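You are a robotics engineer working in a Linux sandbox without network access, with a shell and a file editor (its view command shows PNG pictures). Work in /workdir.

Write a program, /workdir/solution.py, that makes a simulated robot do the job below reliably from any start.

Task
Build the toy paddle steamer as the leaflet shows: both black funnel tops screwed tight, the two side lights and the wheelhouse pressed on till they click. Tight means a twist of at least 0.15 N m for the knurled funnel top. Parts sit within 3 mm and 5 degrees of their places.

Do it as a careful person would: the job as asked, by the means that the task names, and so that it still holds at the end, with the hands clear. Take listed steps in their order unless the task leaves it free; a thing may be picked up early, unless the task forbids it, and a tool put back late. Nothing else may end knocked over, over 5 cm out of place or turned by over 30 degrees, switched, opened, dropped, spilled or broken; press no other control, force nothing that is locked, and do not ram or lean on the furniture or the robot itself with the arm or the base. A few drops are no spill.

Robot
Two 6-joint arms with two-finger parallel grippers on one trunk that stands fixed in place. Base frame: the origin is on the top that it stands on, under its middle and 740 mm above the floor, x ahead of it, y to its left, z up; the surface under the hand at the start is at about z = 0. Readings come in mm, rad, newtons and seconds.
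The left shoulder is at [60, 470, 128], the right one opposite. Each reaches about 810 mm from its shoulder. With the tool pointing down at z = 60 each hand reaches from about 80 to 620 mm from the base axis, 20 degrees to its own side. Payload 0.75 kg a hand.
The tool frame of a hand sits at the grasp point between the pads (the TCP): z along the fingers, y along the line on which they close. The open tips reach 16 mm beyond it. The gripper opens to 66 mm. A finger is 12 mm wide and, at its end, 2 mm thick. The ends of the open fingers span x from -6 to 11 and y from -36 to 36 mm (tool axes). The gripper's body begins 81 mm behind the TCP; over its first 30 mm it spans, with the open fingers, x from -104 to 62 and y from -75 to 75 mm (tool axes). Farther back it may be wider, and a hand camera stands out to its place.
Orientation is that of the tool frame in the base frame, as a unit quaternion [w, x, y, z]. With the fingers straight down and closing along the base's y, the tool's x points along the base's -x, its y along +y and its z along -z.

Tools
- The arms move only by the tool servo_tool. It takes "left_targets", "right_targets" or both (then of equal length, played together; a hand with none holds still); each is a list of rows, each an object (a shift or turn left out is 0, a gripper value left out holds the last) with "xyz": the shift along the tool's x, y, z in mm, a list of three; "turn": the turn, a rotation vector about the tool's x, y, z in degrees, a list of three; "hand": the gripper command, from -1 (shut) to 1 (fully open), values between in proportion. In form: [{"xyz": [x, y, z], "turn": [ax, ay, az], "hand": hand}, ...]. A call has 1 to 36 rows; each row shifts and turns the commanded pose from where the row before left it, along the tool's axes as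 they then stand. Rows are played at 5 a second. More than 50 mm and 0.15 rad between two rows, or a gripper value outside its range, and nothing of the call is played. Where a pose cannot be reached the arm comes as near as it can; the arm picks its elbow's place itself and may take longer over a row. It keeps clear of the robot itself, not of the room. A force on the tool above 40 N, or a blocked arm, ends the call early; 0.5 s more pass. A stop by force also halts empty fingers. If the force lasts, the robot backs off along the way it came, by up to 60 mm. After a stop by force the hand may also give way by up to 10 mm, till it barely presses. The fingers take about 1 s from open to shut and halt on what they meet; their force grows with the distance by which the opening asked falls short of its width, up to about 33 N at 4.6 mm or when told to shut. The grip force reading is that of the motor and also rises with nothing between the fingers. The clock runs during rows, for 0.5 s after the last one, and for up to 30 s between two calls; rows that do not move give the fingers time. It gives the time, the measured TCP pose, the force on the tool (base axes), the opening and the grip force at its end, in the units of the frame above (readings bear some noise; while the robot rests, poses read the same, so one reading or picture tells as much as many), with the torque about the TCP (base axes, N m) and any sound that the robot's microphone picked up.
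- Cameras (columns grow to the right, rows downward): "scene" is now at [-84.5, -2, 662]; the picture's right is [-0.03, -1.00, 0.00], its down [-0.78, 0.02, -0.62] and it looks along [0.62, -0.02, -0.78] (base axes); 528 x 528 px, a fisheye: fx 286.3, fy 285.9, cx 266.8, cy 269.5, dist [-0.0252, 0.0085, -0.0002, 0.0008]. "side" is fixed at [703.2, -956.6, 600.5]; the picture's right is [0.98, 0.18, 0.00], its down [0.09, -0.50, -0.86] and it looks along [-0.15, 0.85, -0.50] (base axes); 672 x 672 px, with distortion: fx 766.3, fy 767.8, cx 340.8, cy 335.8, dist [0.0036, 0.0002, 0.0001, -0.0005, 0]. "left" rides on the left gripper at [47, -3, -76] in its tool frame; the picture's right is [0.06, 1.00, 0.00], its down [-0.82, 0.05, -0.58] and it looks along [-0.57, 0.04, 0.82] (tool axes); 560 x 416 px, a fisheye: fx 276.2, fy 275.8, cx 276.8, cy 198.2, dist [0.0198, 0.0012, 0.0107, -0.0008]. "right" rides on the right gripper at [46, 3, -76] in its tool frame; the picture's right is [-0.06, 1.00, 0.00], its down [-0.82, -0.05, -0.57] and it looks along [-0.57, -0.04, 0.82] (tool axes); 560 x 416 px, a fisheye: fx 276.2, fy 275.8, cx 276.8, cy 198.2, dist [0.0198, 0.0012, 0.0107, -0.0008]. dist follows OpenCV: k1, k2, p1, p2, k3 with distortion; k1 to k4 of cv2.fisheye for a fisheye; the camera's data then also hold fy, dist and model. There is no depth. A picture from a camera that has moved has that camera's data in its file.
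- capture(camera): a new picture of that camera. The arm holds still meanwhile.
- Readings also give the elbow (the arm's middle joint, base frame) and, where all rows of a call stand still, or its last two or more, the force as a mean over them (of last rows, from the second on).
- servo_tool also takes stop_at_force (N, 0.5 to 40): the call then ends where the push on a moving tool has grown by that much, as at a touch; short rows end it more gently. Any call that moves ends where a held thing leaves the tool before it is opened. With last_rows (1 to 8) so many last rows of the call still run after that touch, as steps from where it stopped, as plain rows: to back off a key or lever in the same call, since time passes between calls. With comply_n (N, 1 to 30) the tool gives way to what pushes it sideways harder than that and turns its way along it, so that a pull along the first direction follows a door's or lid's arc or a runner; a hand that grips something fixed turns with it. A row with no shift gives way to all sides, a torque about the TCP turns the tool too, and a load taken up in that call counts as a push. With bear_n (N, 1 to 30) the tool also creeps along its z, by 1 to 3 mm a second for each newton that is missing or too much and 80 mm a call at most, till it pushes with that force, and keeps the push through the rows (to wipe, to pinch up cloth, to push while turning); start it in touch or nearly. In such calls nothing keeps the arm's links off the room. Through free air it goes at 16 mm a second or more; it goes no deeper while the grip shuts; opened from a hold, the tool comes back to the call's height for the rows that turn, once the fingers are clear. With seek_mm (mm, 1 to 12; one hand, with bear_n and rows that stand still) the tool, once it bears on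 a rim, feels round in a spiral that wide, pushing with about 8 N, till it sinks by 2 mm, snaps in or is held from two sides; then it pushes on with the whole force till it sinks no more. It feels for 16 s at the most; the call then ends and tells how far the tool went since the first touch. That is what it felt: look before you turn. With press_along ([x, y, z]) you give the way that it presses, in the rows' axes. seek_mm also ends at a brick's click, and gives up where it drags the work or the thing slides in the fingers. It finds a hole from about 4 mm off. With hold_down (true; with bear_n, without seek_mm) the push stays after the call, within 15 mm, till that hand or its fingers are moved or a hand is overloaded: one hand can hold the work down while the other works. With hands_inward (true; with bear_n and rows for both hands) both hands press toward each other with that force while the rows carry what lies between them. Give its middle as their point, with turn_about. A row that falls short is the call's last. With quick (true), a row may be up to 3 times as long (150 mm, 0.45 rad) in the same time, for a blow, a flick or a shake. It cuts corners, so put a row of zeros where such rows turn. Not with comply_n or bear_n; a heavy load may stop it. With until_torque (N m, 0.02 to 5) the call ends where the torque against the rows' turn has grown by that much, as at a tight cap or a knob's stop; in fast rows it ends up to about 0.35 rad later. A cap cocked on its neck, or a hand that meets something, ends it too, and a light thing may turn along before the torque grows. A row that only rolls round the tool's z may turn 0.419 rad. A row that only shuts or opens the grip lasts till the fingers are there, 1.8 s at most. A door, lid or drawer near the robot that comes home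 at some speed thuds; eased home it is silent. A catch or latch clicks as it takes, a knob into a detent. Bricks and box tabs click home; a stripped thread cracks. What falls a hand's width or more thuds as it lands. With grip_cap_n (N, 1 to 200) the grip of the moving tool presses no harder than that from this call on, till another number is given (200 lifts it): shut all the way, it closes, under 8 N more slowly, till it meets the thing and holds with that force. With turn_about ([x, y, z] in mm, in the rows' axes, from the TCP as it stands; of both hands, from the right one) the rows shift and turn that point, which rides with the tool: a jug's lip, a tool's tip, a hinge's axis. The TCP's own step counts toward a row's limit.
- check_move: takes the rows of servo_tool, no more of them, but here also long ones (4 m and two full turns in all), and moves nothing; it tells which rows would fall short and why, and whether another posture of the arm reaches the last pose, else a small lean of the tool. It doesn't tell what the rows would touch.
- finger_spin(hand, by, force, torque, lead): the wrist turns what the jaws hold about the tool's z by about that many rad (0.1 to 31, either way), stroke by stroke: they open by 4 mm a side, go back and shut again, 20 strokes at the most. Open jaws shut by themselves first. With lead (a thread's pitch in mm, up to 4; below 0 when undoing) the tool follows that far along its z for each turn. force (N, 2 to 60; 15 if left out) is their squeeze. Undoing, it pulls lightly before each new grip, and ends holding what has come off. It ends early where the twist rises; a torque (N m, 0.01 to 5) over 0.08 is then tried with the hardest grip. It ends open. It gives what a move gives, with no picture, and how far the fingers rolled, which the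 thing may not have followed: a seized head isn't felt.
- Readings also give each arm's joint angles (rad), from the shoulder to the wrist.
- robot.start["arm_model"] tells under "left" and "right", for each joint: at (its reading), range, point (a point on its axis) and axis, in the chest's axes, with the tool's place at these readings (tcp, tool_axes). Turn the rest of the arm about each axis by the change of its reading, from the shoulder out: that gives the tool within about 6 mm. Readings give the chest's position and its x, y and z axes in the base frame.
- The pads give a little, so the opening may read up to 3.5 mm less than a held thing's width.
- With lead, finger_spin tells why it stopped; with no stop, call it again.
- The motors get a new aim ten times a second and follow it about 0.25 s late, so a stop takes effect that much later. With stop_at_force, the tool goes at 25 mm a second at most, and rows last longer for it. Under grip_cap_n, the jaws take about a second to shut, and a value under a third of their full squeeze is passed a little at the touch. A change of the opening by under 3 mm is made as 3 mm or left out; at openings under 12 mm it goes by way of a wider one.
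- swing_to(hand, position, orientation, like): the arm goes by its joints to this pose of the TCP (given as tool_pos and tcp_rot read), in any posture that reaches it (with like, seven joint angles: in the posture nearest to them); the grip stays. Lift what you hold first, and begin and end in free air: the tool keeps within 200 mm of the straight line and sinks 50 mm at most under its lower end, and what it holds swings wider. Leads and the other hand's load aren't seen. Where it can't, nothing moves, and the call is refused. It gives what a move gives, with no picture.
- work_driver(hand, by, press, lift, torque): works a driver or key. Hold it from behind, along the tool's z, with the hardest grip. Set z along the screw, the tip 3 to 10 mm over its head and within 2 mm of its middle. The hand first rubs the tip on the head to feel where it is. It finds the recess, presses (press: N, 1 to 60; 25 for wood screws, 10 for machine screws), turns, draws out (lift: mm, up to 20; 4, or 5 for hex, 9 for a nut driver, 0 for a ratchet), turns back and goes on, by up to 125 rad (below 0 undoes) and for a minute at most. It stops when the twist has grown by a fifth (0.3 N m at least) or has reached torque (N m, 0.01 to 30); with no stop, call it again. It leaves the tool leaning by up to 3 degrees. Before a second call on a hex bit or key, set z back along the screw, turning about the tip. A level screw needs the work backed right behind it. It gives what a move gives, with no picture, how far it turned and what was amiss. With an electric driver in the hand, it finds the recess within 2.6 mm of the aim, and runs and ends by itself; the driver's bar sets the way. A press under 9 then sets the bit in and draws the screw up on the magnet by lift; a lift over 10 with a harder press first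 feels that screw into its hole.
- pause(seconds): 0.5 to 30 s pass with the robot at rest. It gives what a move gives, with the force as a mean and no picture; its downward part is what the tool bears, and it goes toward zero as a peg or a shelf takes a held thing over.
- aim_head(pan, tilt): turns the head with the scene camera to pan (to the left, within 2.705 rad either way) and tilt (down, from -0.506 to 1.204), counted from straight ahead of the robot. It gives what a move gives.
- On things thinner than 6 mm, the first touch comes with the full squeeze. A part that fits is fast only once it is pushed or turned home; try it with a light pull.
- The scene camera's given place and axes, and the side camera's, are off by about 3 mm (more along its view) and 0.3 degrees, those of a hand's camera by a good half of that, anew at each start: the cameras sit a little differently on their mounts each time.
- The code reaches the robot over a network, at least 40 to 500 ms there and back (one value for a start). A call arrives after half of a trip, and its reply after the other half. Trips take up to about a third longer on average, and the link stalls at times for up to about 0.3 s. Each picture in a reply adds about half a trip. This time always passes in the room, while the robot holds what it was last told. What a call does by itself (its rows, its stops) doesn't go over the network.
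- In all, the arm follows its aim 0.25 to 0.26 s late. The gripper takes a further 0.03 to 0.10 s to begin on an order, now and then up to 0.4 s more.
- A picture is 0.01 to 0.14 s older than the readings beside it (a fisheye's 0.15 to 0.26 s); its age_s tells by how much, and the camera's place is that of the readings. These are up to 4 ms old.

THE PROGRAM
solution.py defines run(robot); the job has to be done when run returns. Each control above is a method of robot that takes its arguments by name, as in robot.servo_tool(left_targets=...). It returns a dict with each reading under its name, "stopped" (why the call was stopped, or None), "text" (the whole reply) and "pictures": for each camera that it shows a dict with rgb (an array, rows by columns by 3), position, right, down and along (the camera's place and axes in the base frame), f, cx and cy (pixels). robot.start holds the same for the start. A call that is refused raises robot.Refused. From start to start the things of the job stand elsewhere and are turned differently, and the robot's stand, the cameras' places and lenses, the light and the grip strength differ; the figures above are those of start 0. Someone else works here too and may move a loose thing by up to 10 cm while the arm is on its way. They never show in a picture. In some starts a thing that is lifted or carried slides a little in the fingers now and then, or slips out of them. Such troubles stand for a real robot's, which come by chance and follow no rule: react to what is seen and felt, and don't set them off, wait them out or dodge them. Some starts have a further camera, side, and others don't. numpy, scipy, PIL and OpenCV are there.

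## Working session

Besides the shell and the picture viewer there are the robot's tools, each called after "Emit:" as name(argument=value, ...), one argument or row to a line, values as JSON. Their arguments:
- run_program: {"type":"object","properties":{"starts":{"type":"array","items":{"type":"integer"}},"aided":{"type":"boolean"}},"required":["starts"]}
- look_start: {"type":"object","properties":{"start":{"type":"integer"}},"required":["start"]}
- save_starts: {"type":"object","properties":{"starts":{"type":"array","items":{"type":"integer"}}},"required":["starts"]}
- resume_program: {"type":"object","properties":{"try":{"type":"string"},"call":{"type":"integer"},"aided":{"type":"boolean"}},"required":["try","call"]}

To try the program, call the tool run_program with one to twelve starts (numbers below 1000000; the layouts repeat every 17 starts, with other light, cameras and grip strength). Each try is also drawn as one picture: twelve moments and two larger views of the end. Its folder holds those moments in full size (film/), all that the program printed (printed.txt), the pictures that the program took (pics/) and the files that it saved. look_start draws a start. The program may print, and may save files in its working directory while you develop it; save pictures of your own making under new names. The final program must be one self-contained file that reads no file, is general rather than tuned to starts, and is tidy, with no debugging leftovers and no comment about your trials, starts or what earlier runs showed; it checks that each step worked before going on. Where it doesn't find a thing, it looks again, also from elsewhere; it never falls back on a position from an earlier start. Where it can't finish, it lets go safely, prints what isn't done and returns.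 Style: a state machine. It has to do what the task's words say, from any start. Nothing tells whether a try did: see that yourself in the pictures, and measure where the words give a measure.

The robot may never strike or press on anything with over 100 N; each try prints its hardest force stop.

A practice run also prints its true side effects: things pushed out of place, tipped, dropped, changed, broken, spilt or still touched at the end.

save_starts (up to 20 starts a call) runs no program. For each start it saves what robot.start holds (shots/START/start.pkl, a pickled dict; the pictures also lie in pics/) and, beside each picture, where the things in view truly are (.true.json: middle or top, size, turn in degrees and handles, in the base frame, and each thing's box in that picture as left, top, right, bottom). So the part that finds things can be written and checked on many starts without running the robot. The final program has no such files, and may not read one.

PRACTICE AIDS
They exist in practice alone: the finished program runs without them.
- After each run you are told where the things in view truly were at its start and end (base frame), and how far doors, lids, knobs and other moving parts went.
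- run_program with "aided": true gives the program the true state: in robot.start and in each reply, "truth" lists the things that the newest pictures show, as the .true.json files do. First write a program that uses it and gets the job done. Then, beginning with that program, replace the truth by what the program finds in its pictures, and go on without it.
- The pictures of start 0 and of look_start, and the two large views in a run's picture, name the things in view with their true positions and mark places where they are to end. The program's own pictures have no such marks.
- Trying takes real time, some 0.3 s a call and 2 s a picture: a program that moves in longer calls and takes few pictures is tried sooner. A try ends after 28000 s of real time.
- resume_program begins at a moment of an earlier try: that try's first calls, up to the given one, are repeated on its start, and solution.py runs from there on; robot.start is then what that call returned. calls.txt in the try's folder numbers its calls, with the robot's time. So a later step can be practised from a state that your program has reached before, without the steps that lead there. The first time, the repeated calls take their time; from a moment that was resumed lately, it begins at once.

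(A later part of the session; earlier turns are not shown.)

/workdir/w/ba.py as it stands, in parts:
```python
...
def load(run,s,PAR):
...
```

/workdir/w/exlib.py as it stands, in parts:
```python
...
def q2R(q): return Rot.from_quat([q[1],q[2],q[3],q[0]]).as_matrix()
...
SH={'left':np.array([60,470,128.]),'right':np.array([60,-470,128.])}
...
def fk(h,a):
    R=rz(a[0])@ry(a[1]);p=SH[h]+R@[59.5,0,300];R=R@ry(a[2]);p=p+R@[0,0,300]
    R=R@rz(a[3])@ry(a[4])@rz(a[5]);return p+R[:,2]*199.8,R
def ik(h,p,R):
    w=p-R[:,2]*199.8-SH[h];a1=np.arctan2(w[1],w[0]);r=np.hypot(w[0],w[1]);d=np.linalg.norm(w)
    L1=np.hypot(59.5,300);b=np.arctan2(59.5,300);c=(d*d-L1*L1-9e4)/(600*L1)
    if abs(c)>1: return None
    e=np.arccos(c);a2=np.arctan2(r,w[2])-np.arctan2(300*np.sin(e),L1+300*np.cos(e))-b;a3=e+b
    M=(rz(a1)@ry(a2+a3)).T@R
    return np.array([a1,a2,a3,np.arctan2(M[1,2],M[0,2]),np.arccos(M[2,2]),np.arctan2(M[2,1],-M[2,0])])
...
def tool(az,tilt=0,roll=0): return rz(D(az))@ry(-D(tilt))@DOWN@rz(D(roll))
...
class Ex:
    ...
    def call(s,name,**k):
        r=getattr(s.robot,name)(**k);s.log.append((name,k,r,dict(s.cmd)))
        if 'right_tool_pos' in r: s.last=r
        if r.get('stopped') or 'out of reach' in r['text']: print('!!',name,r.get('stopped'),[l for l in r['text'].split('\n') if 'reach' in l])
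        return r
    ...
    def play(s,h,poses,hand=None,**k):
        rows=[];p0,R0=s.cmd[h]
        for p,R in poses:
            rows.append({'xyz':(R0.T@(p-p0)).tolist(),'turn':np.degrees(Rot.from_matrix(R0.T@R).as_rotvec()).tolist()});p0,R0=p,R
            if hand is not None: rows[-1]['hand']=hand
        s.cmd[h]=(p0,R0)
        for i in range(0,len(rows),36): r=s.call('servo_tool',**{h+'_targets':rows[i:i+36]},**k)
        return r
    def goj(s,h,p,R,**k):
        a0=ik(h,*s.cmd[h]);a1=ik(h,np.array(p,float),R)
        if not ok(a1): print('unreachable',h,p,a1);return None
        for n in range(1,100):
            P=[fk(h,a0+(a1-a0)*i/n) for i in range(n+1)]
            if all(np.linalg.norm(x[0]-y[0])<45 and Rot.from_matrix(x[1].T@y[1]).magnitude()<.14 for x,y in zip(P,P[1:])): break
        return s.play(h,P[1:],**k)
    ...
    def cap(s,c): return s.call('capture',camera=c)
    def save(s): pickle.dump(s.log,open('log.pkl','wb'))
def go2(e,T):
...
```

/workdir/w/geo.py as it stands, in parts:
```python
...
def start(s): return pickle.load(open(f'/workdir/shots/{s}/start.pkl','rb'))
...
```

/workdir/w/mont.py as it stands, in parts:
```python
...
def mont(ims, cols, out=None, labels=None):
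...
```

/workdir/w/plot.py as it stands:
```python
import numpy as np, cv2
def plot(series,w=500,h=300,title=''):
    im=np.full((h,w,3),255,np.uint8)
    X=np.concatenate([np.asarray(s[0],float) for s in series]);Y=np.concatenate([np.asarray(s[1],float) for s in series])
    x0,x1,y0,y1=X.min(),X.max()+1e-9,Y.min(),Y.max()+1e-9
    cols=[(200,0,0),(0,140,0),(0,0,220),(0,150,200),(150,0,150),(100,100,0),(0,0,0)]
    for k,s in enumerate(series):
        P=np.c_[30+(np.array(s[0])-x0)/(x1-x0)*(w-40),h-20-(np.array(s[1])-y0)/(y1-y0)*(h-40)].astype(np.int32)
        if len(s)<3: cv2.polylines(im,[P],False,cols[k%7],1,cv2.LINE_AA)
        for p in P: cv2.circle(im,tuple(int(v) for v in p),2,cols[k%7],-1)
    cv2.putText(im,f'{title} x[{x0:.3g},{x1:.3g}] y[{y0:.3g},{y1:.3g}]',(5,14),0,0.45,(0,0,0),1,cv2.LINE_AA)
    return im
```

```bash
cd /workdir/w; cat e2.py; cat > t6.py <<'E'
from exlib import *
import pickle
L=pickle.load(open('../runs/003_start0/log.pkl','rb'))
r=L[3][2];print({k:v for k,v in r.items() if k not in('pictures','text')})
np.set_printoptions(precision=1)
h='right'
a0=None
for n,k,r,cmd in L[1:]:
    if n!='servo_tool' and n!='pause': continue
    if h+'_targets' not in k and n!='pause': continue
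    ac=ik(h,*cmd[h]);ar=ik(h,np.array(r[h+'_tool_pos']),q2R(r[h+'_tcp_rot']))
    if a0 is None: a0=ac
    print('%.1f'%r['t'],(ac-a0)*1000,(ar-ac)*1000)
E
python3 t6.py | head -90
```

```text
def run(robot):
    e=Ex(robot);t0=time.time()
    e.goj('right',(345,-250,260),tool(30));
    e.goj('left',(345,350,280),tool(-20))
    Rl=rz(D(11))@ry(D(15))@rz(np.pi)@DOWN
    e.goj('left',(345,300,280),Rl)
    for p in [(315,170,205),(300,100,205),(288,30,205),(315,30,150),(328,100,150),(342,170,150),(372,170,95),(358,100,95)]:
        if e.gol('left',p,Rl): e.cap('left')
    e.gol('left',(370,200,250),Rl)
    e.goj('left',(400,350,250),tool(-20))
    print('time',time.time()-t0)
    # small steps per joint
    h='right';e.goj(h,(430,-150,150),tool(40,10));a0=ik(h,*e.cmd[h])
    for j in range(6):
        for d in list(range(0,9))+list(range(7,-9,-1))+list(range(-7,1)):
            a=a0.copy();a[j]+=d*0.003
            e.play(h,[fk(h,a)])
    print('time',time.time()-t0)
    e.save()
{'stopped': None, 't': 9.4, 'left_tool_pos': [344.0, 302.5, 273.8], 'left_tcp_rot': [-0.002, 0.986, 0.103, -0.13], 'left_ft_force': [-8.5, 3.9, -5.3], 'left_torque': [0.05, -0.12, 0.14], 'left_width': 66.0, 'left_finger_force': 0.0, 'left_joint angles': [0.452, 0.054, 0.0, 1.374, 0.143, 1.934, -2.445], 'left_elbow': [127.9, 436.9, 424.1], 'right_tool_pos': [344.2, -251.5, 256.9], 'right_tcp_rot': [-0.001, -0.259, 0.966, 0.002], 'right_ft_force': [4.9, 4.3, 3.0], 'right_torque': [-0.07, -0.01, -0.09], 'right_width': 66.0, 'right_finger_force': 0.1, 'right_joint angles': [0.653, 0.002, 0.0, 1.471, 0.005, 1.669, 0.129], 'right_elbow': [108.1, -433.0, 427.9], "left joints allow a turn about the tool's z of": [0.524, -5.411], 'chest position': [-0.1, -0.0, 128.3], 'chest axes': [[1.0, 0.0, 0.0], [0.0,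 1.0, 0.0], [0.0, 0.0, 1.0]], 'head pan, tilt': [-0.026, 0.901]}
1.8 [0. 0. 0. 0. 0. 0.] [ -2.9  -4.6  15.3   3.7 -12.2   1. ]
28.6 [  56.8  338.1  -85.5   -2.9 -427.2 -117. ] [-11.4 -17.   22.2   9.6   4.4  -0.8]
29.5 [  56.8  338.1  -85.5   -2.9 -427.2 -117. ] [-11.2 -16.6  23.4  10.   -1.6  -0.8]
30.5 [  59.8  338.1  -85.5   -2.9 -427.2 -117. ] [ -9.3 -13.8  17.4   5.9  -1.6   2.5]
31.4 [  62.8  338.1  -85.5   -2.9 -427.2 -117. ] [ -9.5 -15.   18.9   5.  -10.   -0.9]
32.3 [  65.8  338.1  -85.5   -2.9 -427.2 -117. ] [ -9.  -13.1  15.7   5.3  -7.1   0. ]
33.2 [  68.8  338.1  -85.5   -2.9 -427.2 -117. ] [ -8.5 -14.1  16.8   4.3  -9.   -0.7]
34.1 [  71.8  338.1  -85.5   -2.9 -427.2 -117. ] [ -7.5 -13.2  16.    5.7  -9.7   1.1]
35.0 [  74.8  338.1  -85.5   -2.9 -427.2 -117. ] [ -9.5 -12.6  14.7   5.7  -8.9   0.3]
36.0 [  77.8  338.1  -85.5   -2.9 -427.2 -117. ] [ -8.1 -10.   13.9   4.8  -6.4   0.4]
36.9 [  80.8  338.1  -85.5   -2.9 -427.2 -117. ] [-7.6 -7.7 10.5  4.1 -0.7  0.2]
37.8 [  77.8  338.1  -85.5   -2.9 -427.2 -117. ] [-4.6 -7.2  9.7  4.1 -0.5  0.2]
38.7 [  74.8  338.1  -85.5   -2.9 -427.2 -117. ] [-2.  -8.7 12.   5.4 -3.8 -0.4]
39.6 [  71.8  338.1  -85.5   -2.9 -427.2 -117. ] [ 1.  -8.7 12.   5.4 -3.8 -0.4]
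40.5 [  68.8  338.1  -85.5   -2.9 -427.2 -117. ] [ 3.9 -8.6 11.6  5.5 -3.6 -1.3]
41.4 [  65.8  338.1  -85.5   -2.9 -427.2 -117. ] [ 5.1 -8.9 11.9  5.6 -3.7 -0.5]
42.3 [  62.8  338.1  -85.5   -2.9 -427.2 -117. ] [ 4.6 -8.6  9.8  6.  -1.9 -2.2]
43.2 [  59.8  338.1  -85.5   -2.9 -427.2 -117. ] [ 3.4 -7.7  8.1  6.4 -1.  -2. ]
44.1 [  56.8  338.1  -85.5   -2.9 -427.2 -117. ] [ 6.7 -7.2  7.3  4.2 -0.   0.6]
45.0 [  53.8  338.1  -85.5   -2.9 -427.2 -117. ] [ 4.7 -7.6  7.6  4.9  0.2 -1.9]
45.9 [  50.8  338.1  -85.5   -2.9 -427.2 -117. ] [ 5.3 -6.7  5.9  5.   0.9 -0.6]
46.9 [  47.8  338.1  -85.5   -2.9 -427.2 -117. ] [ 2.7 -6.2  5.2  6.5  3.  -4. ]
47.8 [  44.8  338.1  -85.5   -2.9 -427.2 -117. ] [ 2.4 -5.9  4.   6.7  3.9 -2.8]
48.7 [  41.8  338.1  -85.5   -2.9 -427.2 -117. ] [ 2.7 -4.5  1.6  4.9  5.6 -1.4]
49.6 [  38.8  338.1  -85.5   -2.9 -427.2 -117. ] [ 2.1 -7.2  6.5  6.5  0.8 -2.8]
50.5 [  35.8  338.1  -85.5   -2.9 -427.2 -117. ] [ 2.3 -6.3  4.8  4.7  2.3 -1.3]
51.4 [  32.8  338.1  -85.5   -2.9 -427.2 -117. ] [ 4.9 -6.   4.3  4.8  2.4 -1.8]
52.3 [  35.8  338.1  -85.5   -2.9 -427.2 -117. ] [ 1.7 -5.7  4.2  4.8  2.3 -2. ]
53.2 [  38.8  338.1  -85.5   -2.9 -427.2 -117. ] [-1.3 -5.3  3.7  4.6  2.6  0.6]
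54.1 [  41.8  338.1  -85.5   -2.9 -427.2 -117. ] [-4.2 -5.1  3.3  4.6  2.7  0.8]
55.0 [  44.8  338.1  -85.5   -2.9 -427.2 -117. ] [-7.2 -5.6  3.8  4.6  2.7  0.8]
56.0 [  47.8  338.1  -85.5   -2.9 -427.2 -117. ] [-9.5 -5.6  3.7  4.7  2.7 -1.1]
56.9 [  50.8  338.1  -85.5   -2.9 -427.2 -117. ] [-9.1 -5.7  3.3  6.4  2.6 -1.9]
57.8 [  53.8  338.1  -85.5   -2.9 -427.2 -117. ] [-7.9 -5.7  4.2  5.1 -0.3  0. ]
58.8 [  56.8  338.1  -85.5   -2.9 -427.2 -117. ] [-8.1 -6.4  4.9  5.  -0.4 -1.6]
59.7 [  56.8  338.1  -85.5   -2.9 -427.2 -117. ] [-7.5 -6.5  5.1  4.9 -0.4 -1. ]
60.6 [  56.8  341.1  -85.5   -2.9 -427.2 -117. ] [-8.1 -8.4  4.   5.5 -4.8 -1.7]
61.5 [  56.8  344.1  -85.5   -2.9 -427.2 -117. ] [ -7.7 -10.3   3.    4.9  -0.6  -1.2]
62.4 [  56.8  347.1  -85.5   -2.9 -427.2 -117. ] [ -7.2 -11.5   5.6   5.6  -3.   -0.9]
63.3 [  56.8  350.1  -85.5   -2.9 -427.2 -117. ] [ -7.  -13.2   4.2   5.6  -3.   -0.7]
64.2 [  56.8  353.1  -85.5   -2.9 -427.2 -117. ] [ -6.7 -12.4   6.2   4.5  -6.1  -2. ]
65.1 [  56.8  356.1  -85.5   -2.9 -427.2 -117. ] [ -7.3 -11.    4.7   6.   -5.3  -2.9]
66.2 [  56.8  359.1  -85.5   -2.9 -427.2 -117. ] [ -7.  -14.    8.1   6.   -8.7  -2.7]
67.1 [  56.8  362.1  -85.5   -2.9 -427.2 -117. ] [ -6.4 -14.6   7.3   5.1 -12.2  -1.8]
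68.0 [  56.8  359.1  -85.5   -2.9 -427.2 -117. ] [ -6.6 -12.4   9.4   5.9 -11.5  -2.3]
68.9 [  56.8  356.1  -85.5   -2.9 -427.2 -117. ] [-5.5 -8.6  8.1  4.5 -8.4 -0.1]
69.8 [  56.8  353.1  -85.5   -2.9 -427.2 -117. ] [-6.4 -5.4  7.7  5.  -1.9 -3. ]
70.7 [  56.8  350.1  -85.5   -2.9 -427.2 -117. ] [-6.5 -2.2  6.6  7.3  4.7 -3.7]
71.6 [  56.8  347.1  -85.5   -2.9 -427.2 -117. ] [-5.7  0.8  6.1  4.9 -0.5 -2.3]
72.5 [  56.8  344.1  -85.5   -2.9 -427.2 -117. ] [-5.9  4.3  5.1  5.7  1.9 -2.7]
73.4 [  56.8  341.1  -85.5   -2.9 -427.2 -117. ] [-5.8  6.5  5.8  5.7  2.1 -2.6]
74.3 [  56.8  338.1  -85.5   -2.9 -427.2 -117. ] [-5.3 10.3  3.7  6.3  5.2 -2.3]
75.2 [  56.8  335.1  -85.5   -2.9 -427.2 -117. ] [-5.7 12.2  4.4  6.2 -0.8 -3.3]
76.1 [  56.8  332.1  -85.5   -2.9 -427.2 -117. ] [-5.7 15.1  3.9  6.2 -0.2 -3.3]
77.0 [  56.8  329.1  -85.5   -2.9 -427.2 -117. ] [-5.8 16.4  3.8  6.9  3.4 -3.6]
77.9 [  56.8  326.1  -85.5   -2.9 -427.2 -117. ] [-5.9 13.7  5.5  6.7  1.1 -3.6]
78.8 [  56.8  323.1  -85.5   -2.9 -427.2 -117. ] [-5.7 13.5  3.2  7.1  2.2 -3.5]
79.7 [  56.8  320.1  -85.5   -2.9 -427.2 -117. ] [-5.7 16.3  2.5  7.1  3.1 -3.5]
80.6 [  56.8  317.1  -85.5   -2.9 -427.2 -117. ] [-5.1 14.1  3.1  5.4  3.9 -0.6]
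81.5 [  56.8  314.1  -85.5   -2.9 -427.2 -117. ] [-5.3 17.   2.1  6.2  6.9 -1. ]
82.4 [  56.8  317.1  -85.5   -2.9 -427.2 -117. ] [-4.5 12.1  3.1  5.3  5.9 -0. ]
83.3 [  56.8  320.1  -85.5   -2.9 -427.2 -117. ] [-5.8 10.3  1.2  7.9  1.4 -1.9]
84.2 [  56.8  323.1  -85.5   -2.9 -427.2 -117. ] [ -5.8   5.2   8.5   7.8 -10.3  -2.6]
85.1 [  56.8  326.1  -85.5   -2.9 -427.2 -117. ] [-5.6  2.4  7.3  7.6  1.8 -3.5]
86.0 [  56.8  329.1  -85.5   -2.9 -427.2 -117. ] [-5.1 -1.2  8.1  6.8 -0.3 -2.8]
86.9 [  56.8  332.1  -85.5   -2.9 -427.2 -117. ] [-5.1 -2.6  5.3  7.8 -1.8 -1.2]
87.8 [  56.8  335.1  -85.5   -2.9 -427.2 -117. ] [-4.3 -5.7  5.6  6.2 -5.6 -0. ]
88.7 [  56.8  338.1  -85.5   -2.9 -427.2 -117. ] [-4.1 -8.3  4.8  0.8 -1.3  3.3]
89.6 [  56.8  338.1  -85.5   -2.9 -427.2 -117. ] [-3.9 -8.   4.4  0.8 -1.2  3.5]
90.5 [  56.8  338.1  -82.5   -2.9 -427.2 -117. ] [-4.5 -9.1  3.5  7.7 -2.4 -0.5]
91.4 [  56.8  338.1  -79.5   -2.9 -427.2 -117. ] [-3.2 -6.2 -1.2  5.9  3.4 -0.7]
92.3 [  56.8  338.1  -76.5   -2.9 -427.2 -117. ] [-3.7 -6.8  0.8  7.3 -3.5 -1.5]
93.2 [  56.8  338.1  -73.5   -2.9 -427.2 -117. ] [-3.2 -5.7  4.4  6.7 -6.8 -0.9]
94.1 [  56.8  338.1  -70.5   -2.9 -427.2 -117. ] [-3.5 -5.7  2.3  7.  -1.4 -1.3]
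95.0 [  56.8  338.1  -67.5   -2.9 -427.2 -117. ] [-3.1 -6.3  1.1  6.2 -4.5 -0.8]
95.9 [  56.8  338.1  -64.5   -2.9 -427.2 -117. ] [-4.1 -5.3  2.   8.6 -3.8 -2.3]
96.8 [  56.8  338.1  -61.5   -2.9 -427.2 -117. ] [-3.  -5.2 -0.2  6.7  2.4 -0. ]
97.8 [  56.8  338.1  -64.5   -2.9 -427.2 -117. ] [-2.8 -5.4  3.2  6.7  2.3  0.1]
98.7 [  56.8  338.1  -67.5   -2.9 -427.2 -117. ] [-2.8 -4.9  5.7  6.7  2.2  0.1]
99.6 [  56.8  338.1  -70.5   -2.9 -427.2 -117. ] [-3.7 -5.2  9.3  4.1  0.8 -0.1]
100.5 [  56.8  338.1  -73.5   -2.9 -427.2 -117. ] [-3.7 -4.7 11.3  4.1  1.4 -0.1]
101.4 [  56.8  338.1  -76.5   -2.9 -427.2 -117. ] [-3.  -4.9 10.4  2.8 -2.7  2.7]
102.3 [  56.8  338.1  -79.5   -2.9 -427.2 -117. ] [-3.5 -4.8 10.4  4.1 -2.7  1.3]
103.3 [  56.8  338.1  -82.5   -2.9 -427.2 -117. ] [-3.2 -4.9  7.   3.4  2.   1.8]
104.2 [  56.8  338.1  -85.5   -2.9 -427.2 -117. ] [-3.1 -5.3  7.1  3.8  0.9  1.8]
105.0 [  56.8  338.1  -88.5   -2.9 -427.2 -117. ] [-2.9 -6.  10.1  3.  -0.2  2.2]
105.9 [  56.8  338.1  -91.5   -2.9 -427.2 -117. ] [-2.9 -4.7  8.   3.9 -5.4  1.9]
106.8 [  56.8  338.1  -94.5   -2.9 -427.2 -117. ] [-3.2 -2.9  8.1  4.7 -2.4  1.4]
107.7 [  56.8  338.1  -97.5   -2.9 -427.2 -117. ] [-3.4 -4.1  6.5  4.8  3.4  1.3]Traceback (most recent call last):
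  File "/workdir/w/t6.py", line 13, in <module>
    print('%.1f'%r['t'],(ac-a0)*1000,(ar-ac)*1000)
    ~~~~~^^^^^^^^^^^^^^^^^^^^^^^^^^^^^^^^^^^^^^^^^
BrokenPipeError: [Errno 32] Broken pipe
```

```bash
cd /workdir/w; cat > t6.py <<'E'
from exlib import *
import pickle
from plot import *; from mont import *
L=pickle.load(open('../runs/003_start0/log.pkl','rb'))
h='right'
AC=[];AR=[];DP=[];F=[]
for n,k,r,cmd in L[1:]:
    if n!='servo_tool' or h+'_targets' not in k: continue
    ac=ik(h,*cmd[h]);ar=np.array(r[h+'_joint angles'])[[0,1,3,4,5,6]];p,R=fk(h,ar)
    AC.append(ac);AR.append(ar);DP.append(np.r_[np.array(r[h+'_tool_pos'])-p,1000*Rot.from_matrix(q2R(r[h+'_tcp_rot'])@R.T).as_rotvec()])
    F.append(np.r_[r[h+'_ft_force'],r[h+'_torque']])
AC=np.array(AC)[2:];AR=np.array(AR)[2:];DP=np.array(DP)[2:];F=np.array(F)[2:]
print(DP.mean(0),DP.std(0))
ims=[]
for j in range(6):
    t=np.arange(len(AC));ims.append(plot([(t,(AC[:,j]-AC[0,j])*1000),(t,(AR[:,j]-AC[0,j])*1000)],900,280,f'j{j+1}'))
mont(ims,2,'t.png')
def axes(h,a):
    R=np.eye(3);p=SH[h].copy();out=[]
    for j,(ax,nxt) in enumerate([(2,(0,0,0)),(1,(59.5,0,300)),(1,(0,0,300)),(2,(0,0,0)),(1,(0,0,0)),(2,(0,0,199.8))]):
        out.append((p.copy(),R[:,ax].copy()));R=R@(rz if ax==2 else ry)(a[j]);p=p+R@nxt
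    return np.array([np.r_[np.cross(w,p-q)/1000,w] for q,w in out]).T
tau=np.array([axes(h,a).T@f for a,f in zip(AR,F)])
for j in range(6):
    s=slice(33*j,33*j+33);A=np.c_[(AR-AC)[s,j],np.ones(33)];x=np.linalg.lstsq(A,tau[s,j],rcond=None)[0];print(j,x,(A@x-tau[s,j]).std(),tau[s,j].min(),tau[s,j].max())
E
python3 t6.py
```

```text
[ 0.05  0.08  0.18  0.8  -0.6  -0.76] [0.21 0.22 0.34 1.18 1.15 1.  ]
0 [40.47  0.18] 0.29383571744006054 -0.7176714571342127 0.9039235292344765
1 [81.77  0.23] 0.5024049707473393 -1.8999345075968161 2.0134533714177256
2 [273.96  -0.49] 1.4262909071367629 -2.4886119125640858 3.433068268797869
3 [17.01 -0.11] 0.09177349239254615 -0.22879960617689826 0.28226518737018713
4 [190.13   0.2 ] 0.553168953719229 -1.418177258037727 2.0063551426236903
5 [9.8  0.03] 0.052855422296710586 -0.12116914248584461 0.131769607815621
```

View /workdir/w/t.png

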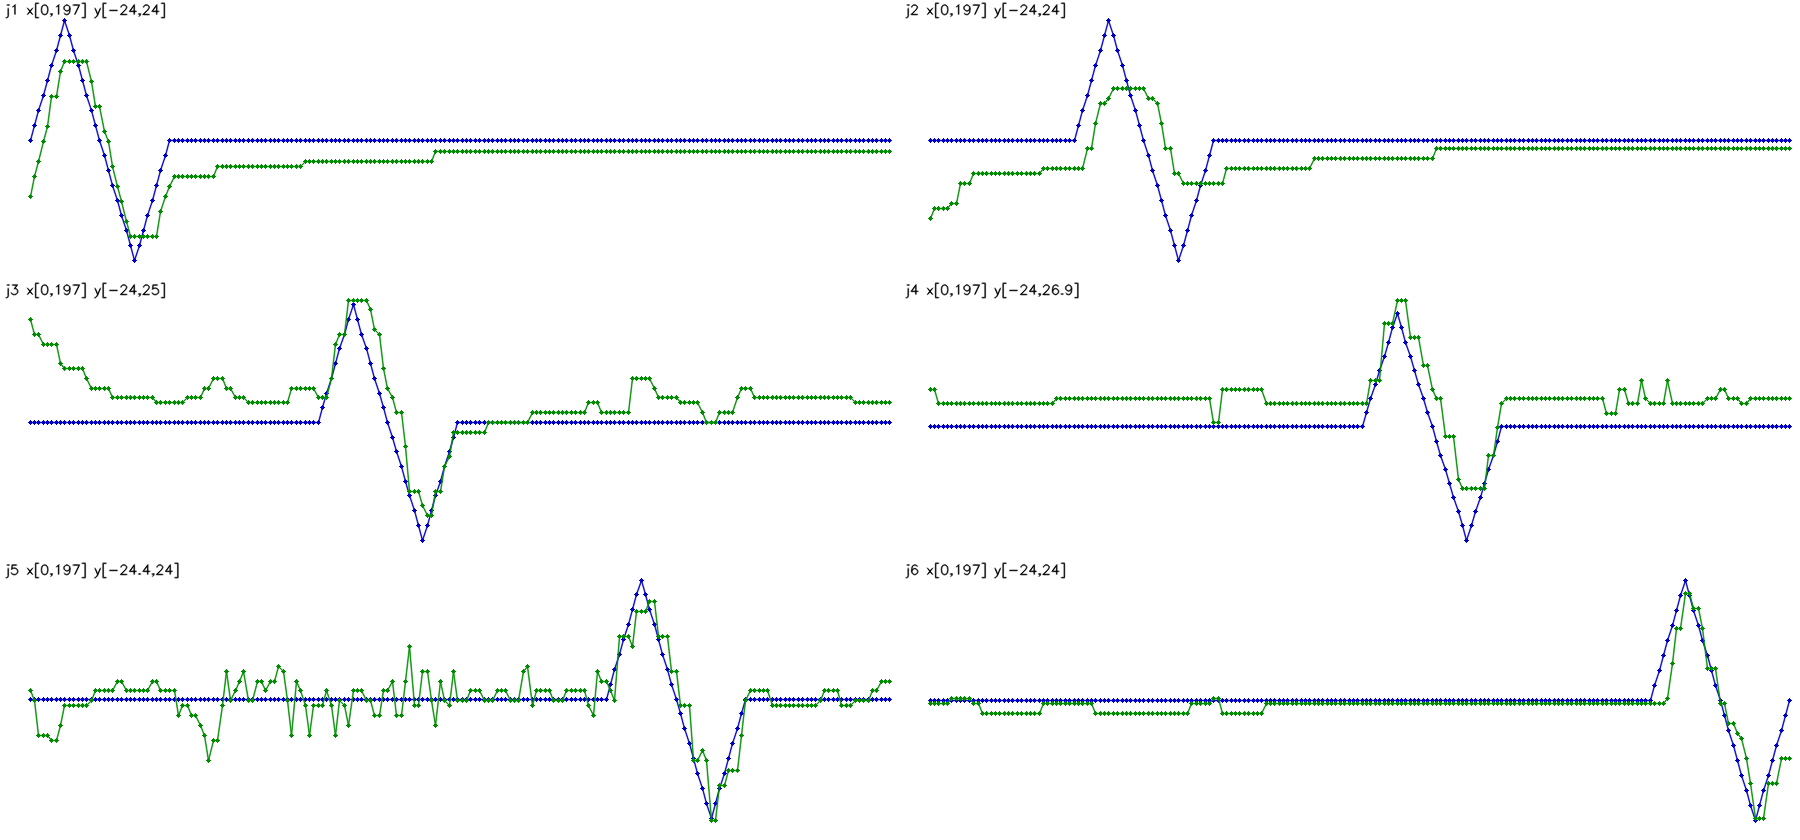

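```bash
cd /workdir/w; cat > e4.py <<'E'
def jac(h,a):
    R=np.eye(3);p=SH[h].copy();out=[]
    for j,(ax,nxt) in enumerate([(2,(0,0,0)),(1,(59.5,0,300)),(1,(0,0,300)),(2,(0,0,0)),(1,(0,0,0)),(2,(0,0,199.8))]):
        out.append((p.copy(),R[:,ax].copy()));R=R@(rz if ax==2 else ry)(a[j]);p=p+R@nxt
    return np.array([np.r_[np.cross(w,p-q),w] for q,w in out]).T
def run(robot):
    e=Ex(robot)
    rd=lambda h:np.array(e.last[h+'_joint angles'])[[0,1,3,4,5,6]]*([1]*6 if h=='right' else [-1,1,1,-1,1,-1])
    e.call('servo_tool',right_targets=[{}]*3,left_targets=[{}]*3)
    go2(e,{'left':((330,560,120),tool(10,0)),'right':((400,-450,260),tool(0,0))})
    e.call('aim_head',pan=0,tilt=0.85);e.cap('scene')
    go2(e,{'left':((300,420,120),tool(0,-10)),'right':((300,-450,160),tool(0,-10))})
    for g in (1,.5,0,-.5,-1,1):
        e.call('servo_tool',left_targets=[{'hand':g}]*3,right_targets=[{'hand':g}]*3);e.cap('left');e.cap('right')
    if 'side' in robot.start['pictures']:
        for roll in (-90,0,90):
            e.goj('right',(560,-560,330),tool(0,0,roll));e.cap('side')
        e.goj('right',(600,-560,330),tool(0,30,0));e.cap('side')
    h='right';rng=np.random.default_rng(0)
    for mode,(p,R) in enumerate([((420,-150,150),tool(40,20)),((380,-400,120),tool(10,0))]):
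        e.goj(h,p,R);a0=ik(h,*e.cmd[h])
        for i in range(6): e.play(h,[e.cmd[h]])
        for i in range(3): e.play(h,[e.cmd[h]]*5)
        for rep in range(2):
            for d in ([0,0,-1.],[0,0,1.]):
                for i in range(12): e.play(h,[(e.cmd[h][0]+np.array(d)*2,R)])
        for j in (0,1,2):
            for d in (1,-1):
                for i in range(10):
                    a=ik(h,*e.cmd[h]);a[j]+=d*(0.0015 if i>1 else 0.008);e.play(h,[fk(h,a)]*2)
    e.save()
E
cat exlib.py e4.py > ../solution.py
```

```text
(no output)
```

Emit:
run_program(
  starts=[0,6],
  aided=true,
)

```text
start 0: the program ran to its end; ended at 270 s after 264 calls; force stops 0; side effects: none; picture: runs/005_start0/film.png
truly, at the start (base frame, mm): steamer hull middle [524.0, -23.0, 68.0], turned 143.0 degrees; toy boiler middle [532.0, -278.0, 25.0], turned 90.0 degrees; paddle wheel middle [627.0, -280.0, 27.0], turned 90.0 degrees; steamer deck middle [432.0, -399.0, 27.0], turned 85.0 degrees; steamer cabin middle [626.0, -412.0, 21.0], turned 90.0 degrees; cabin roof middle [531.0, -401.0, 21.0], turned 90.0 degrees; steamer funnel middle [458.0, 233.0, 24.0], turned 90.0 degrees; steamer funnel middle [389.0, 209.0, 20.0], turned 140.0 degrees; life ring middle [576.0, 241.0, 9.0], turned 177.0 degrees; flag mast middle [458.0, 357.0, 54.0], turned 90.0 degrees; toy captain middle [486.0, 177.0, 19.0], turned -132.0 degrees; toy sailor middle [524.0, 225.0, 23.0], turned -68.0 degrees; knurled funnel top middle [631.0, 244.0, 12.0], turned 57.0 degrees; knurled funnel top middle [534.0, 306.0, 12.0], turned -166.0 degrees; red side light middle [615.0, 361.0, 12.0], turned 22.0 degrees; green side light middle [581.0, 357.0, 12.0], turned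 153.0 degrees
truly, at the end (base frame, mm): steamer hull middle [524.0, -23.0, 68.0], turned 143.0 degrees; toy boiler middle [532.0, -278.0, 25.0], turned 90.0 degrees; paddle wheel middle [627.0, -280.0, 27.0], turned 90.0 degrees; steamer deck middle [432.0, -399.0, 27.0], turned 85.0 degrees; steamer cabin middle [626.0, -412.0, 21.0], turned 90.0 degrees; cabin roof middle [531.0, -401.0, 21.0], turned 90.0 degrees; steamer funnel middle [458.0, 233.0, 24.0], turned 90.0 degrees; steamer funnel middle [389.0, 209.0, 20.0], turned 140.0 degrees; life ring middle [576.0, 241.0, 9.0], turned 177.0 degrees; flag mast middle [458.0, 357.0, 54.0], turned 90.0 degrees; toy captain middle [486.0, 177.0, 19.0], turned -132.0 degrees; toy sailor middle [524.0, 225.0, 23.0], turned -68.0 degrees; knurled funnel top middle [631.0, 244.0, 12.0], turned 57.0 degrees; knurled funnel top middle [534.0, 306.0, 12.0], turned -166.0 degrees; red side light middle [615.0, 361.0, 12.0], turned 22.0 degrees; green side light middle [581.0, 357.0, 12.0], turned 153.0 degrees
unreachable right (560, -560, 330) None
unreachable right (560, -560, 330) None
unreachable right (560, -560, 330) None

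start 6: the program ran to its end; ended at 226 s after 264 calls; force stops 0; side effects: none; picture: runs/005_start6/film.png
truly, at the start (base frame, mm): steamer hull middle [492.0, -16.0, 68.0], turned 11.0 degrees; toy boiler middle [552.0, -280.0, 25.0], turned 86.0 degrees; paddle wheel middle [647.0, -288.0, 27.0], turned 86.0 degrees; steamer deck middle [444.0, -343.0, 27.0], turned -99.0 degrees; steamer cabin middle [638.0, -420.0, 21.0], turned 86.0 degrees; cabin roof middle [544.0, -403.0, 21.0], turned 86.0 degrees; steamer funnel middle [370.0, 184.0, 20.0], turned -175.0 degrees; steamer funnel middle [379.0, 254.0, 20.0], turned -125.0 degrees; life ring middle [595.0, 309.0, 9.0], turned -180.0 degrees; flag mast middle [458.0, 357.0, 54.0], turned 90.0 degrees; toy captain middle [500.0, 364.0, 23.0], turned -122.0 degrees; toy sailor middle [590.0, 210.0, 23.0], turned -167.0 degrees; knurled funnel top middle [519.0, 233.0, 12.0], turned 90.0 degrees; knurled funnel top middle [546.0, 174.0, 8.0], turned 29.0 degrees; red side light middle [587.0, 258.0, 12.0], turned -3.0 degrees; green side light middle [665.0, 236.0, 12.0], turned 86.0 degrees
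truly, at the end (base frame, mm): steamer hull middle [492.0, -16.0, 68.0], turned 11.0 degrees; toy boiler middle [552.0, -280.0, 25.0], turned 86.0 degrees; paddle wheel middle [647.0, -288.0, 27.0], turned 86.0 degrees; steamer deck middle [444.0, -343.0, 27.0], turned -99.0 degrees; steamer cabin middle [638.0, -420.0, 21.0], turned 86.0 degrees; cabin roof middle [544.0, -403.0, 21.0], turned 86.0 degrees; steamer funnel middle [370.0, 184.0, 20.0], turned -175.0 degrees; steamer funnel middle [379.0, 254.0, 20.0], turned -125.0 degrees; life ring middle [595.0, 309.0, 9.0], turned -180.0 degrees; flag mast middle [458.0, 357.0, 54.0], turned 90.0 degrees; toy captain middle [500.0, 364.0, 23.0], turned -122.0 degrees; toy sailor middle [590.0, 210.0, 23.0], turned -167.0 degrees; knurled funnel top middle [519.0, 233.0, 12.0], turned 90.0 degrees; knurled funnel top middle [546.0, 174.0, 8.0], turned 29.0 degrees; red side light middle [587.0, 258.0, 12.0], turned -3.0 degrees; green side light middle [665.0, 236.0, 12.0], turned 86.0 degrees
unreachable right (560, -560, 330) None
unreachable right (560, -560, 330) None
unreachable right (560, -560, 330) None
```

```bash
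cd /workdir/w; cat > t7.py <<'E'
from exlib import *
import pickle
from plot import *; from mont import *
ims=[]
for s in (0,6):
    L=pickle.load(open(f'../runs/005_start{s}/log.pkl','rb'))
    h='right'
    i0=max(i for i,l in enumerate(L) if l[0]=='capture')
    AC=[];AR=[];DP=[]
    for n,k,r,cmd in L[i0+1:]:
        ac=ik(h,*cmd[h]);ar=np.array(r[h+'_joint angles'])[[0,1,3,4,5,6]]
        AC.append(ac);AR.append(ar);DP.append(np.array(r[h+'_tool_pos'])-cmd[h][0])
    AC,AR,DP=map(np.array,(AC,AR,DP));t=np.arange(len(AC))
    E=(AR-AC)*1000
    ims.append(plot([(t,E[:,j]) for j in (0,1,2)],900,330,'e123'));ims.append(plot([(t,E[:,j]) for j in (3,4,5)],900,330,'e456'))
    ims.append(plot([(t,DP[:,j]) for j in range(3)],900,330,'dp'))
    P=np.array([l[2][h+'_tool_pos'] for l in L[i0+1:]]);d=np.clip(np.diff(P,axis=0),-4,4);ims.append(plot([(t[1:],d[:,j]) for j in range(3)],900,330,'step'))
    if s==6:
        im=[l[2]['pictures'][l[1]['camera']]['rgb'][:,:,::-1] for l in L if l[0]=='capture']
        mont([im[i] for i in (1,3,5,7,9,2)]+[im[-1][:416,:560]],3,'t2.png')
        print([l[2]['left_width'] for l in L[:24] if l[0]=='servo_tool'])
mont(ims,2,'t.png')
E
python3 t7.py
```

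```text
[66.0, 66.0, 66.0, 66.0, 50.0, 33.0, 17.0, 0.0, 66.0]
```

View /workdir/w/t.png

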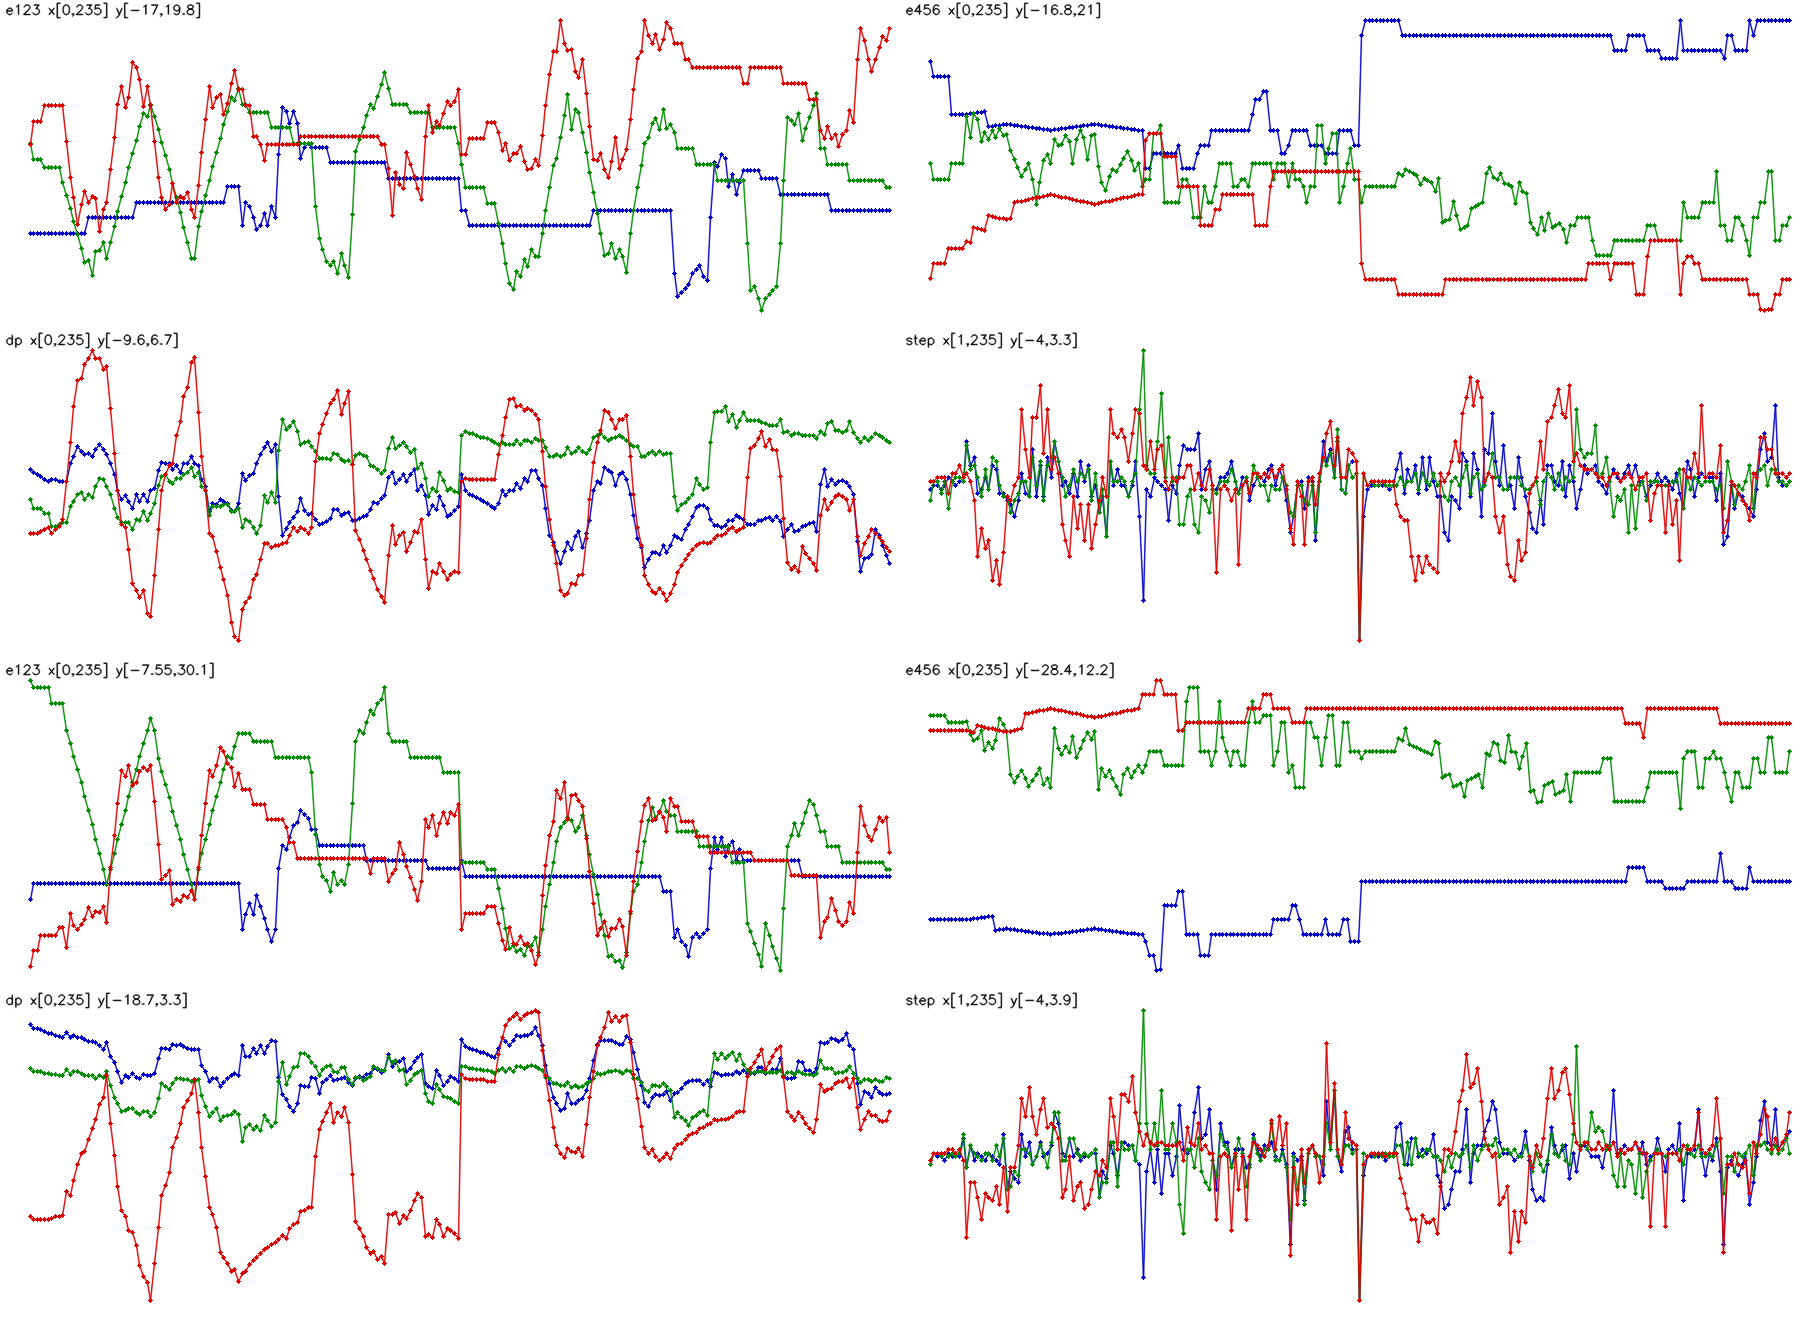

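View /workdir/w/t2.png

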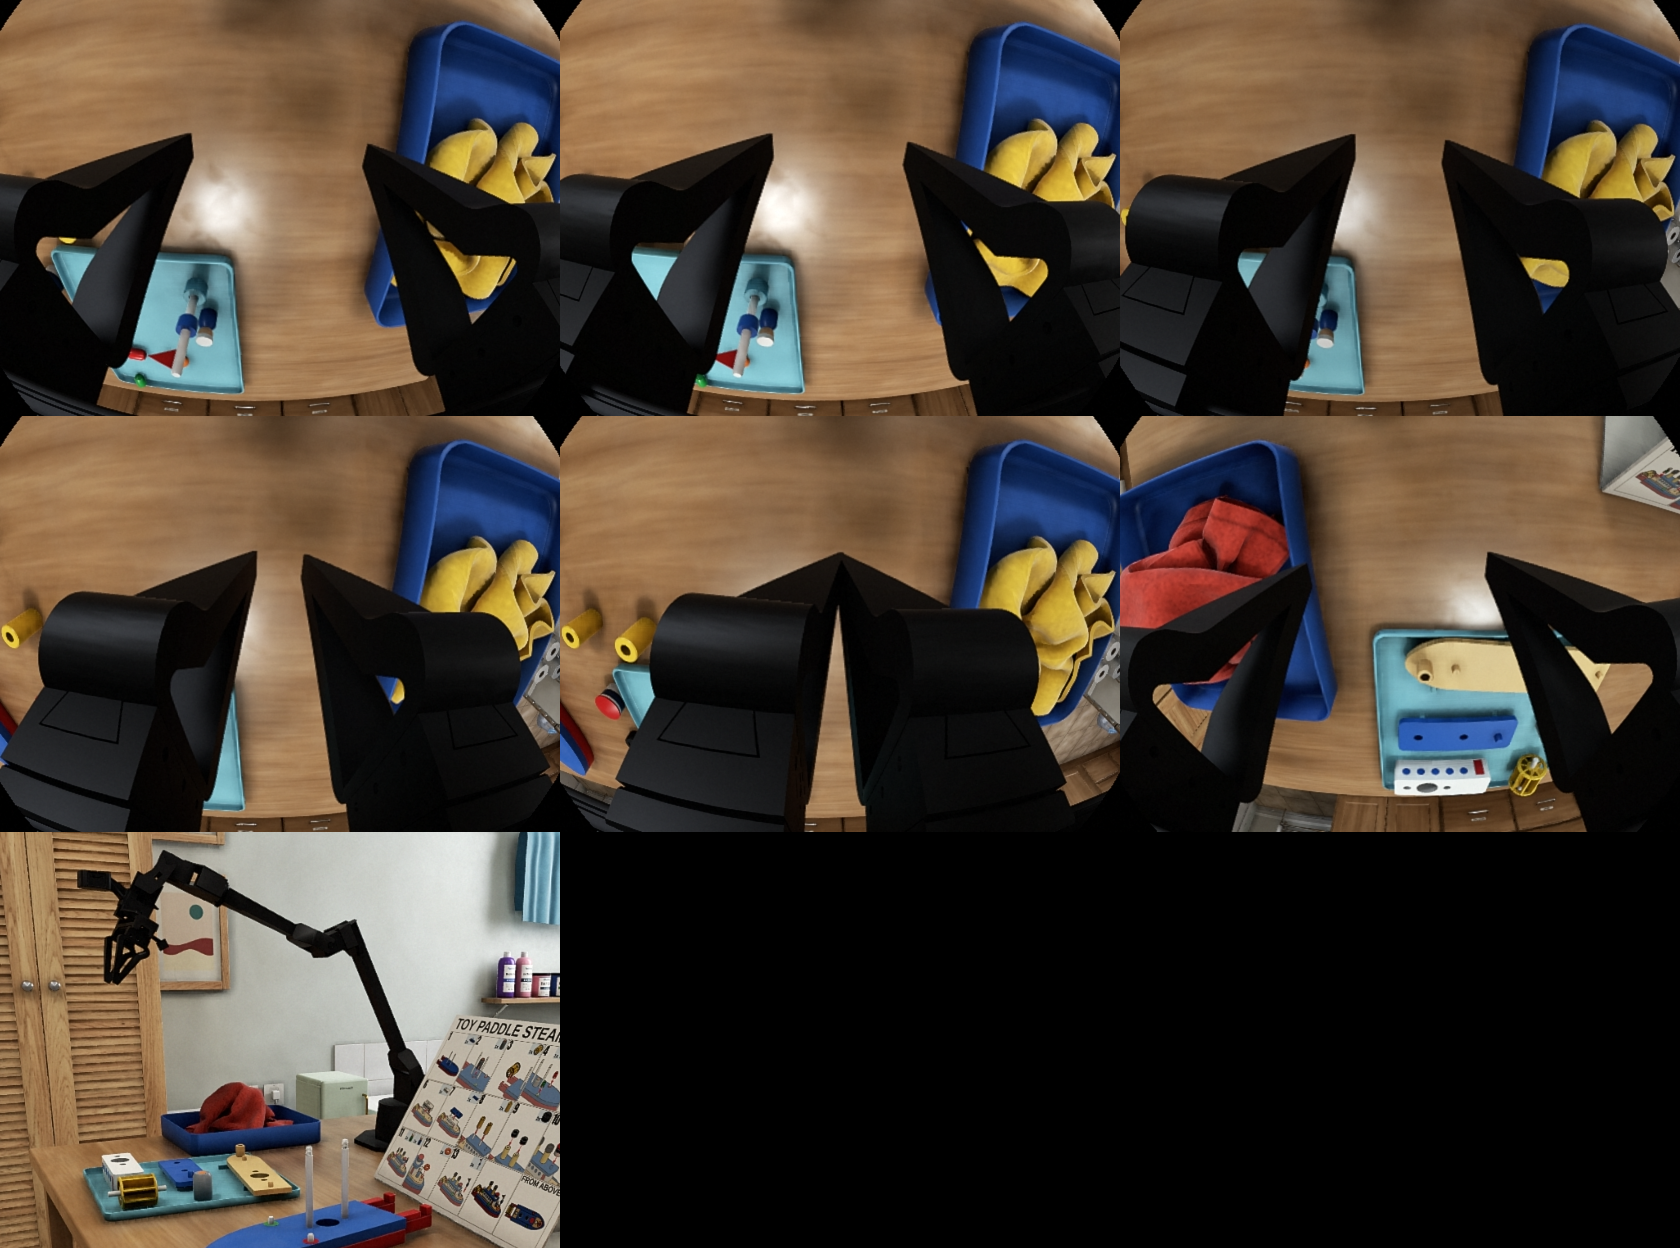

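```bash
cd /workdir/w; cat > t8.py <<'E'
from exlib import *
import pickle
from plot import *; from mont import *
exec(open('e4.py').read().split('def run')[0])
ims=[]
for s in (0,6):
    L=pickle.load(open(f'../runs/005_start{s}/log.pkl','rb'))
    h='right'
    i0=max(i for i,l in enumerate(L) if l[0]=='capture')
    AC=[];AR=[];TAU=[]
    for n,k,r,cmd in L[i0+1:]:
        ac=ik(h,*cmd[h]);ar=np.array(r[h+'_joint angles'])[[0,1,3,4,5,6]]
        AC.append(ac);AR.append(ar);J=jac(h,ar);J[:3]/=1000;TAU.append(J.T@np.r_[r[h+'_ft_force'],r[h+'_torque']])
    AC,AR,TAU=map(np.array,(AC,AR,TAU));E=(AR-AC)*1000
    for j in range(6): ims.append(plot([(E[:118,j],TAU[:118,j],0),(E[119:,j],TAU[119:,j],0)],300,300,f'j{j+1}'))
    t=np.arange(118);ims2=plot([(t,E[:118,4]),(t,TAU[:118,4]*5)],1800,300,'j5 e, 5tau')
    cv2.imwrite(f't{s}x.png',ims2)
M=mont(ims,6);cv2.imwrite('t.png',np.vstack([M,cv2.imread('t0x.png'),cv2.imread('t6x.png')]))
E
python3 t8.py
```

```text
(no output)
```

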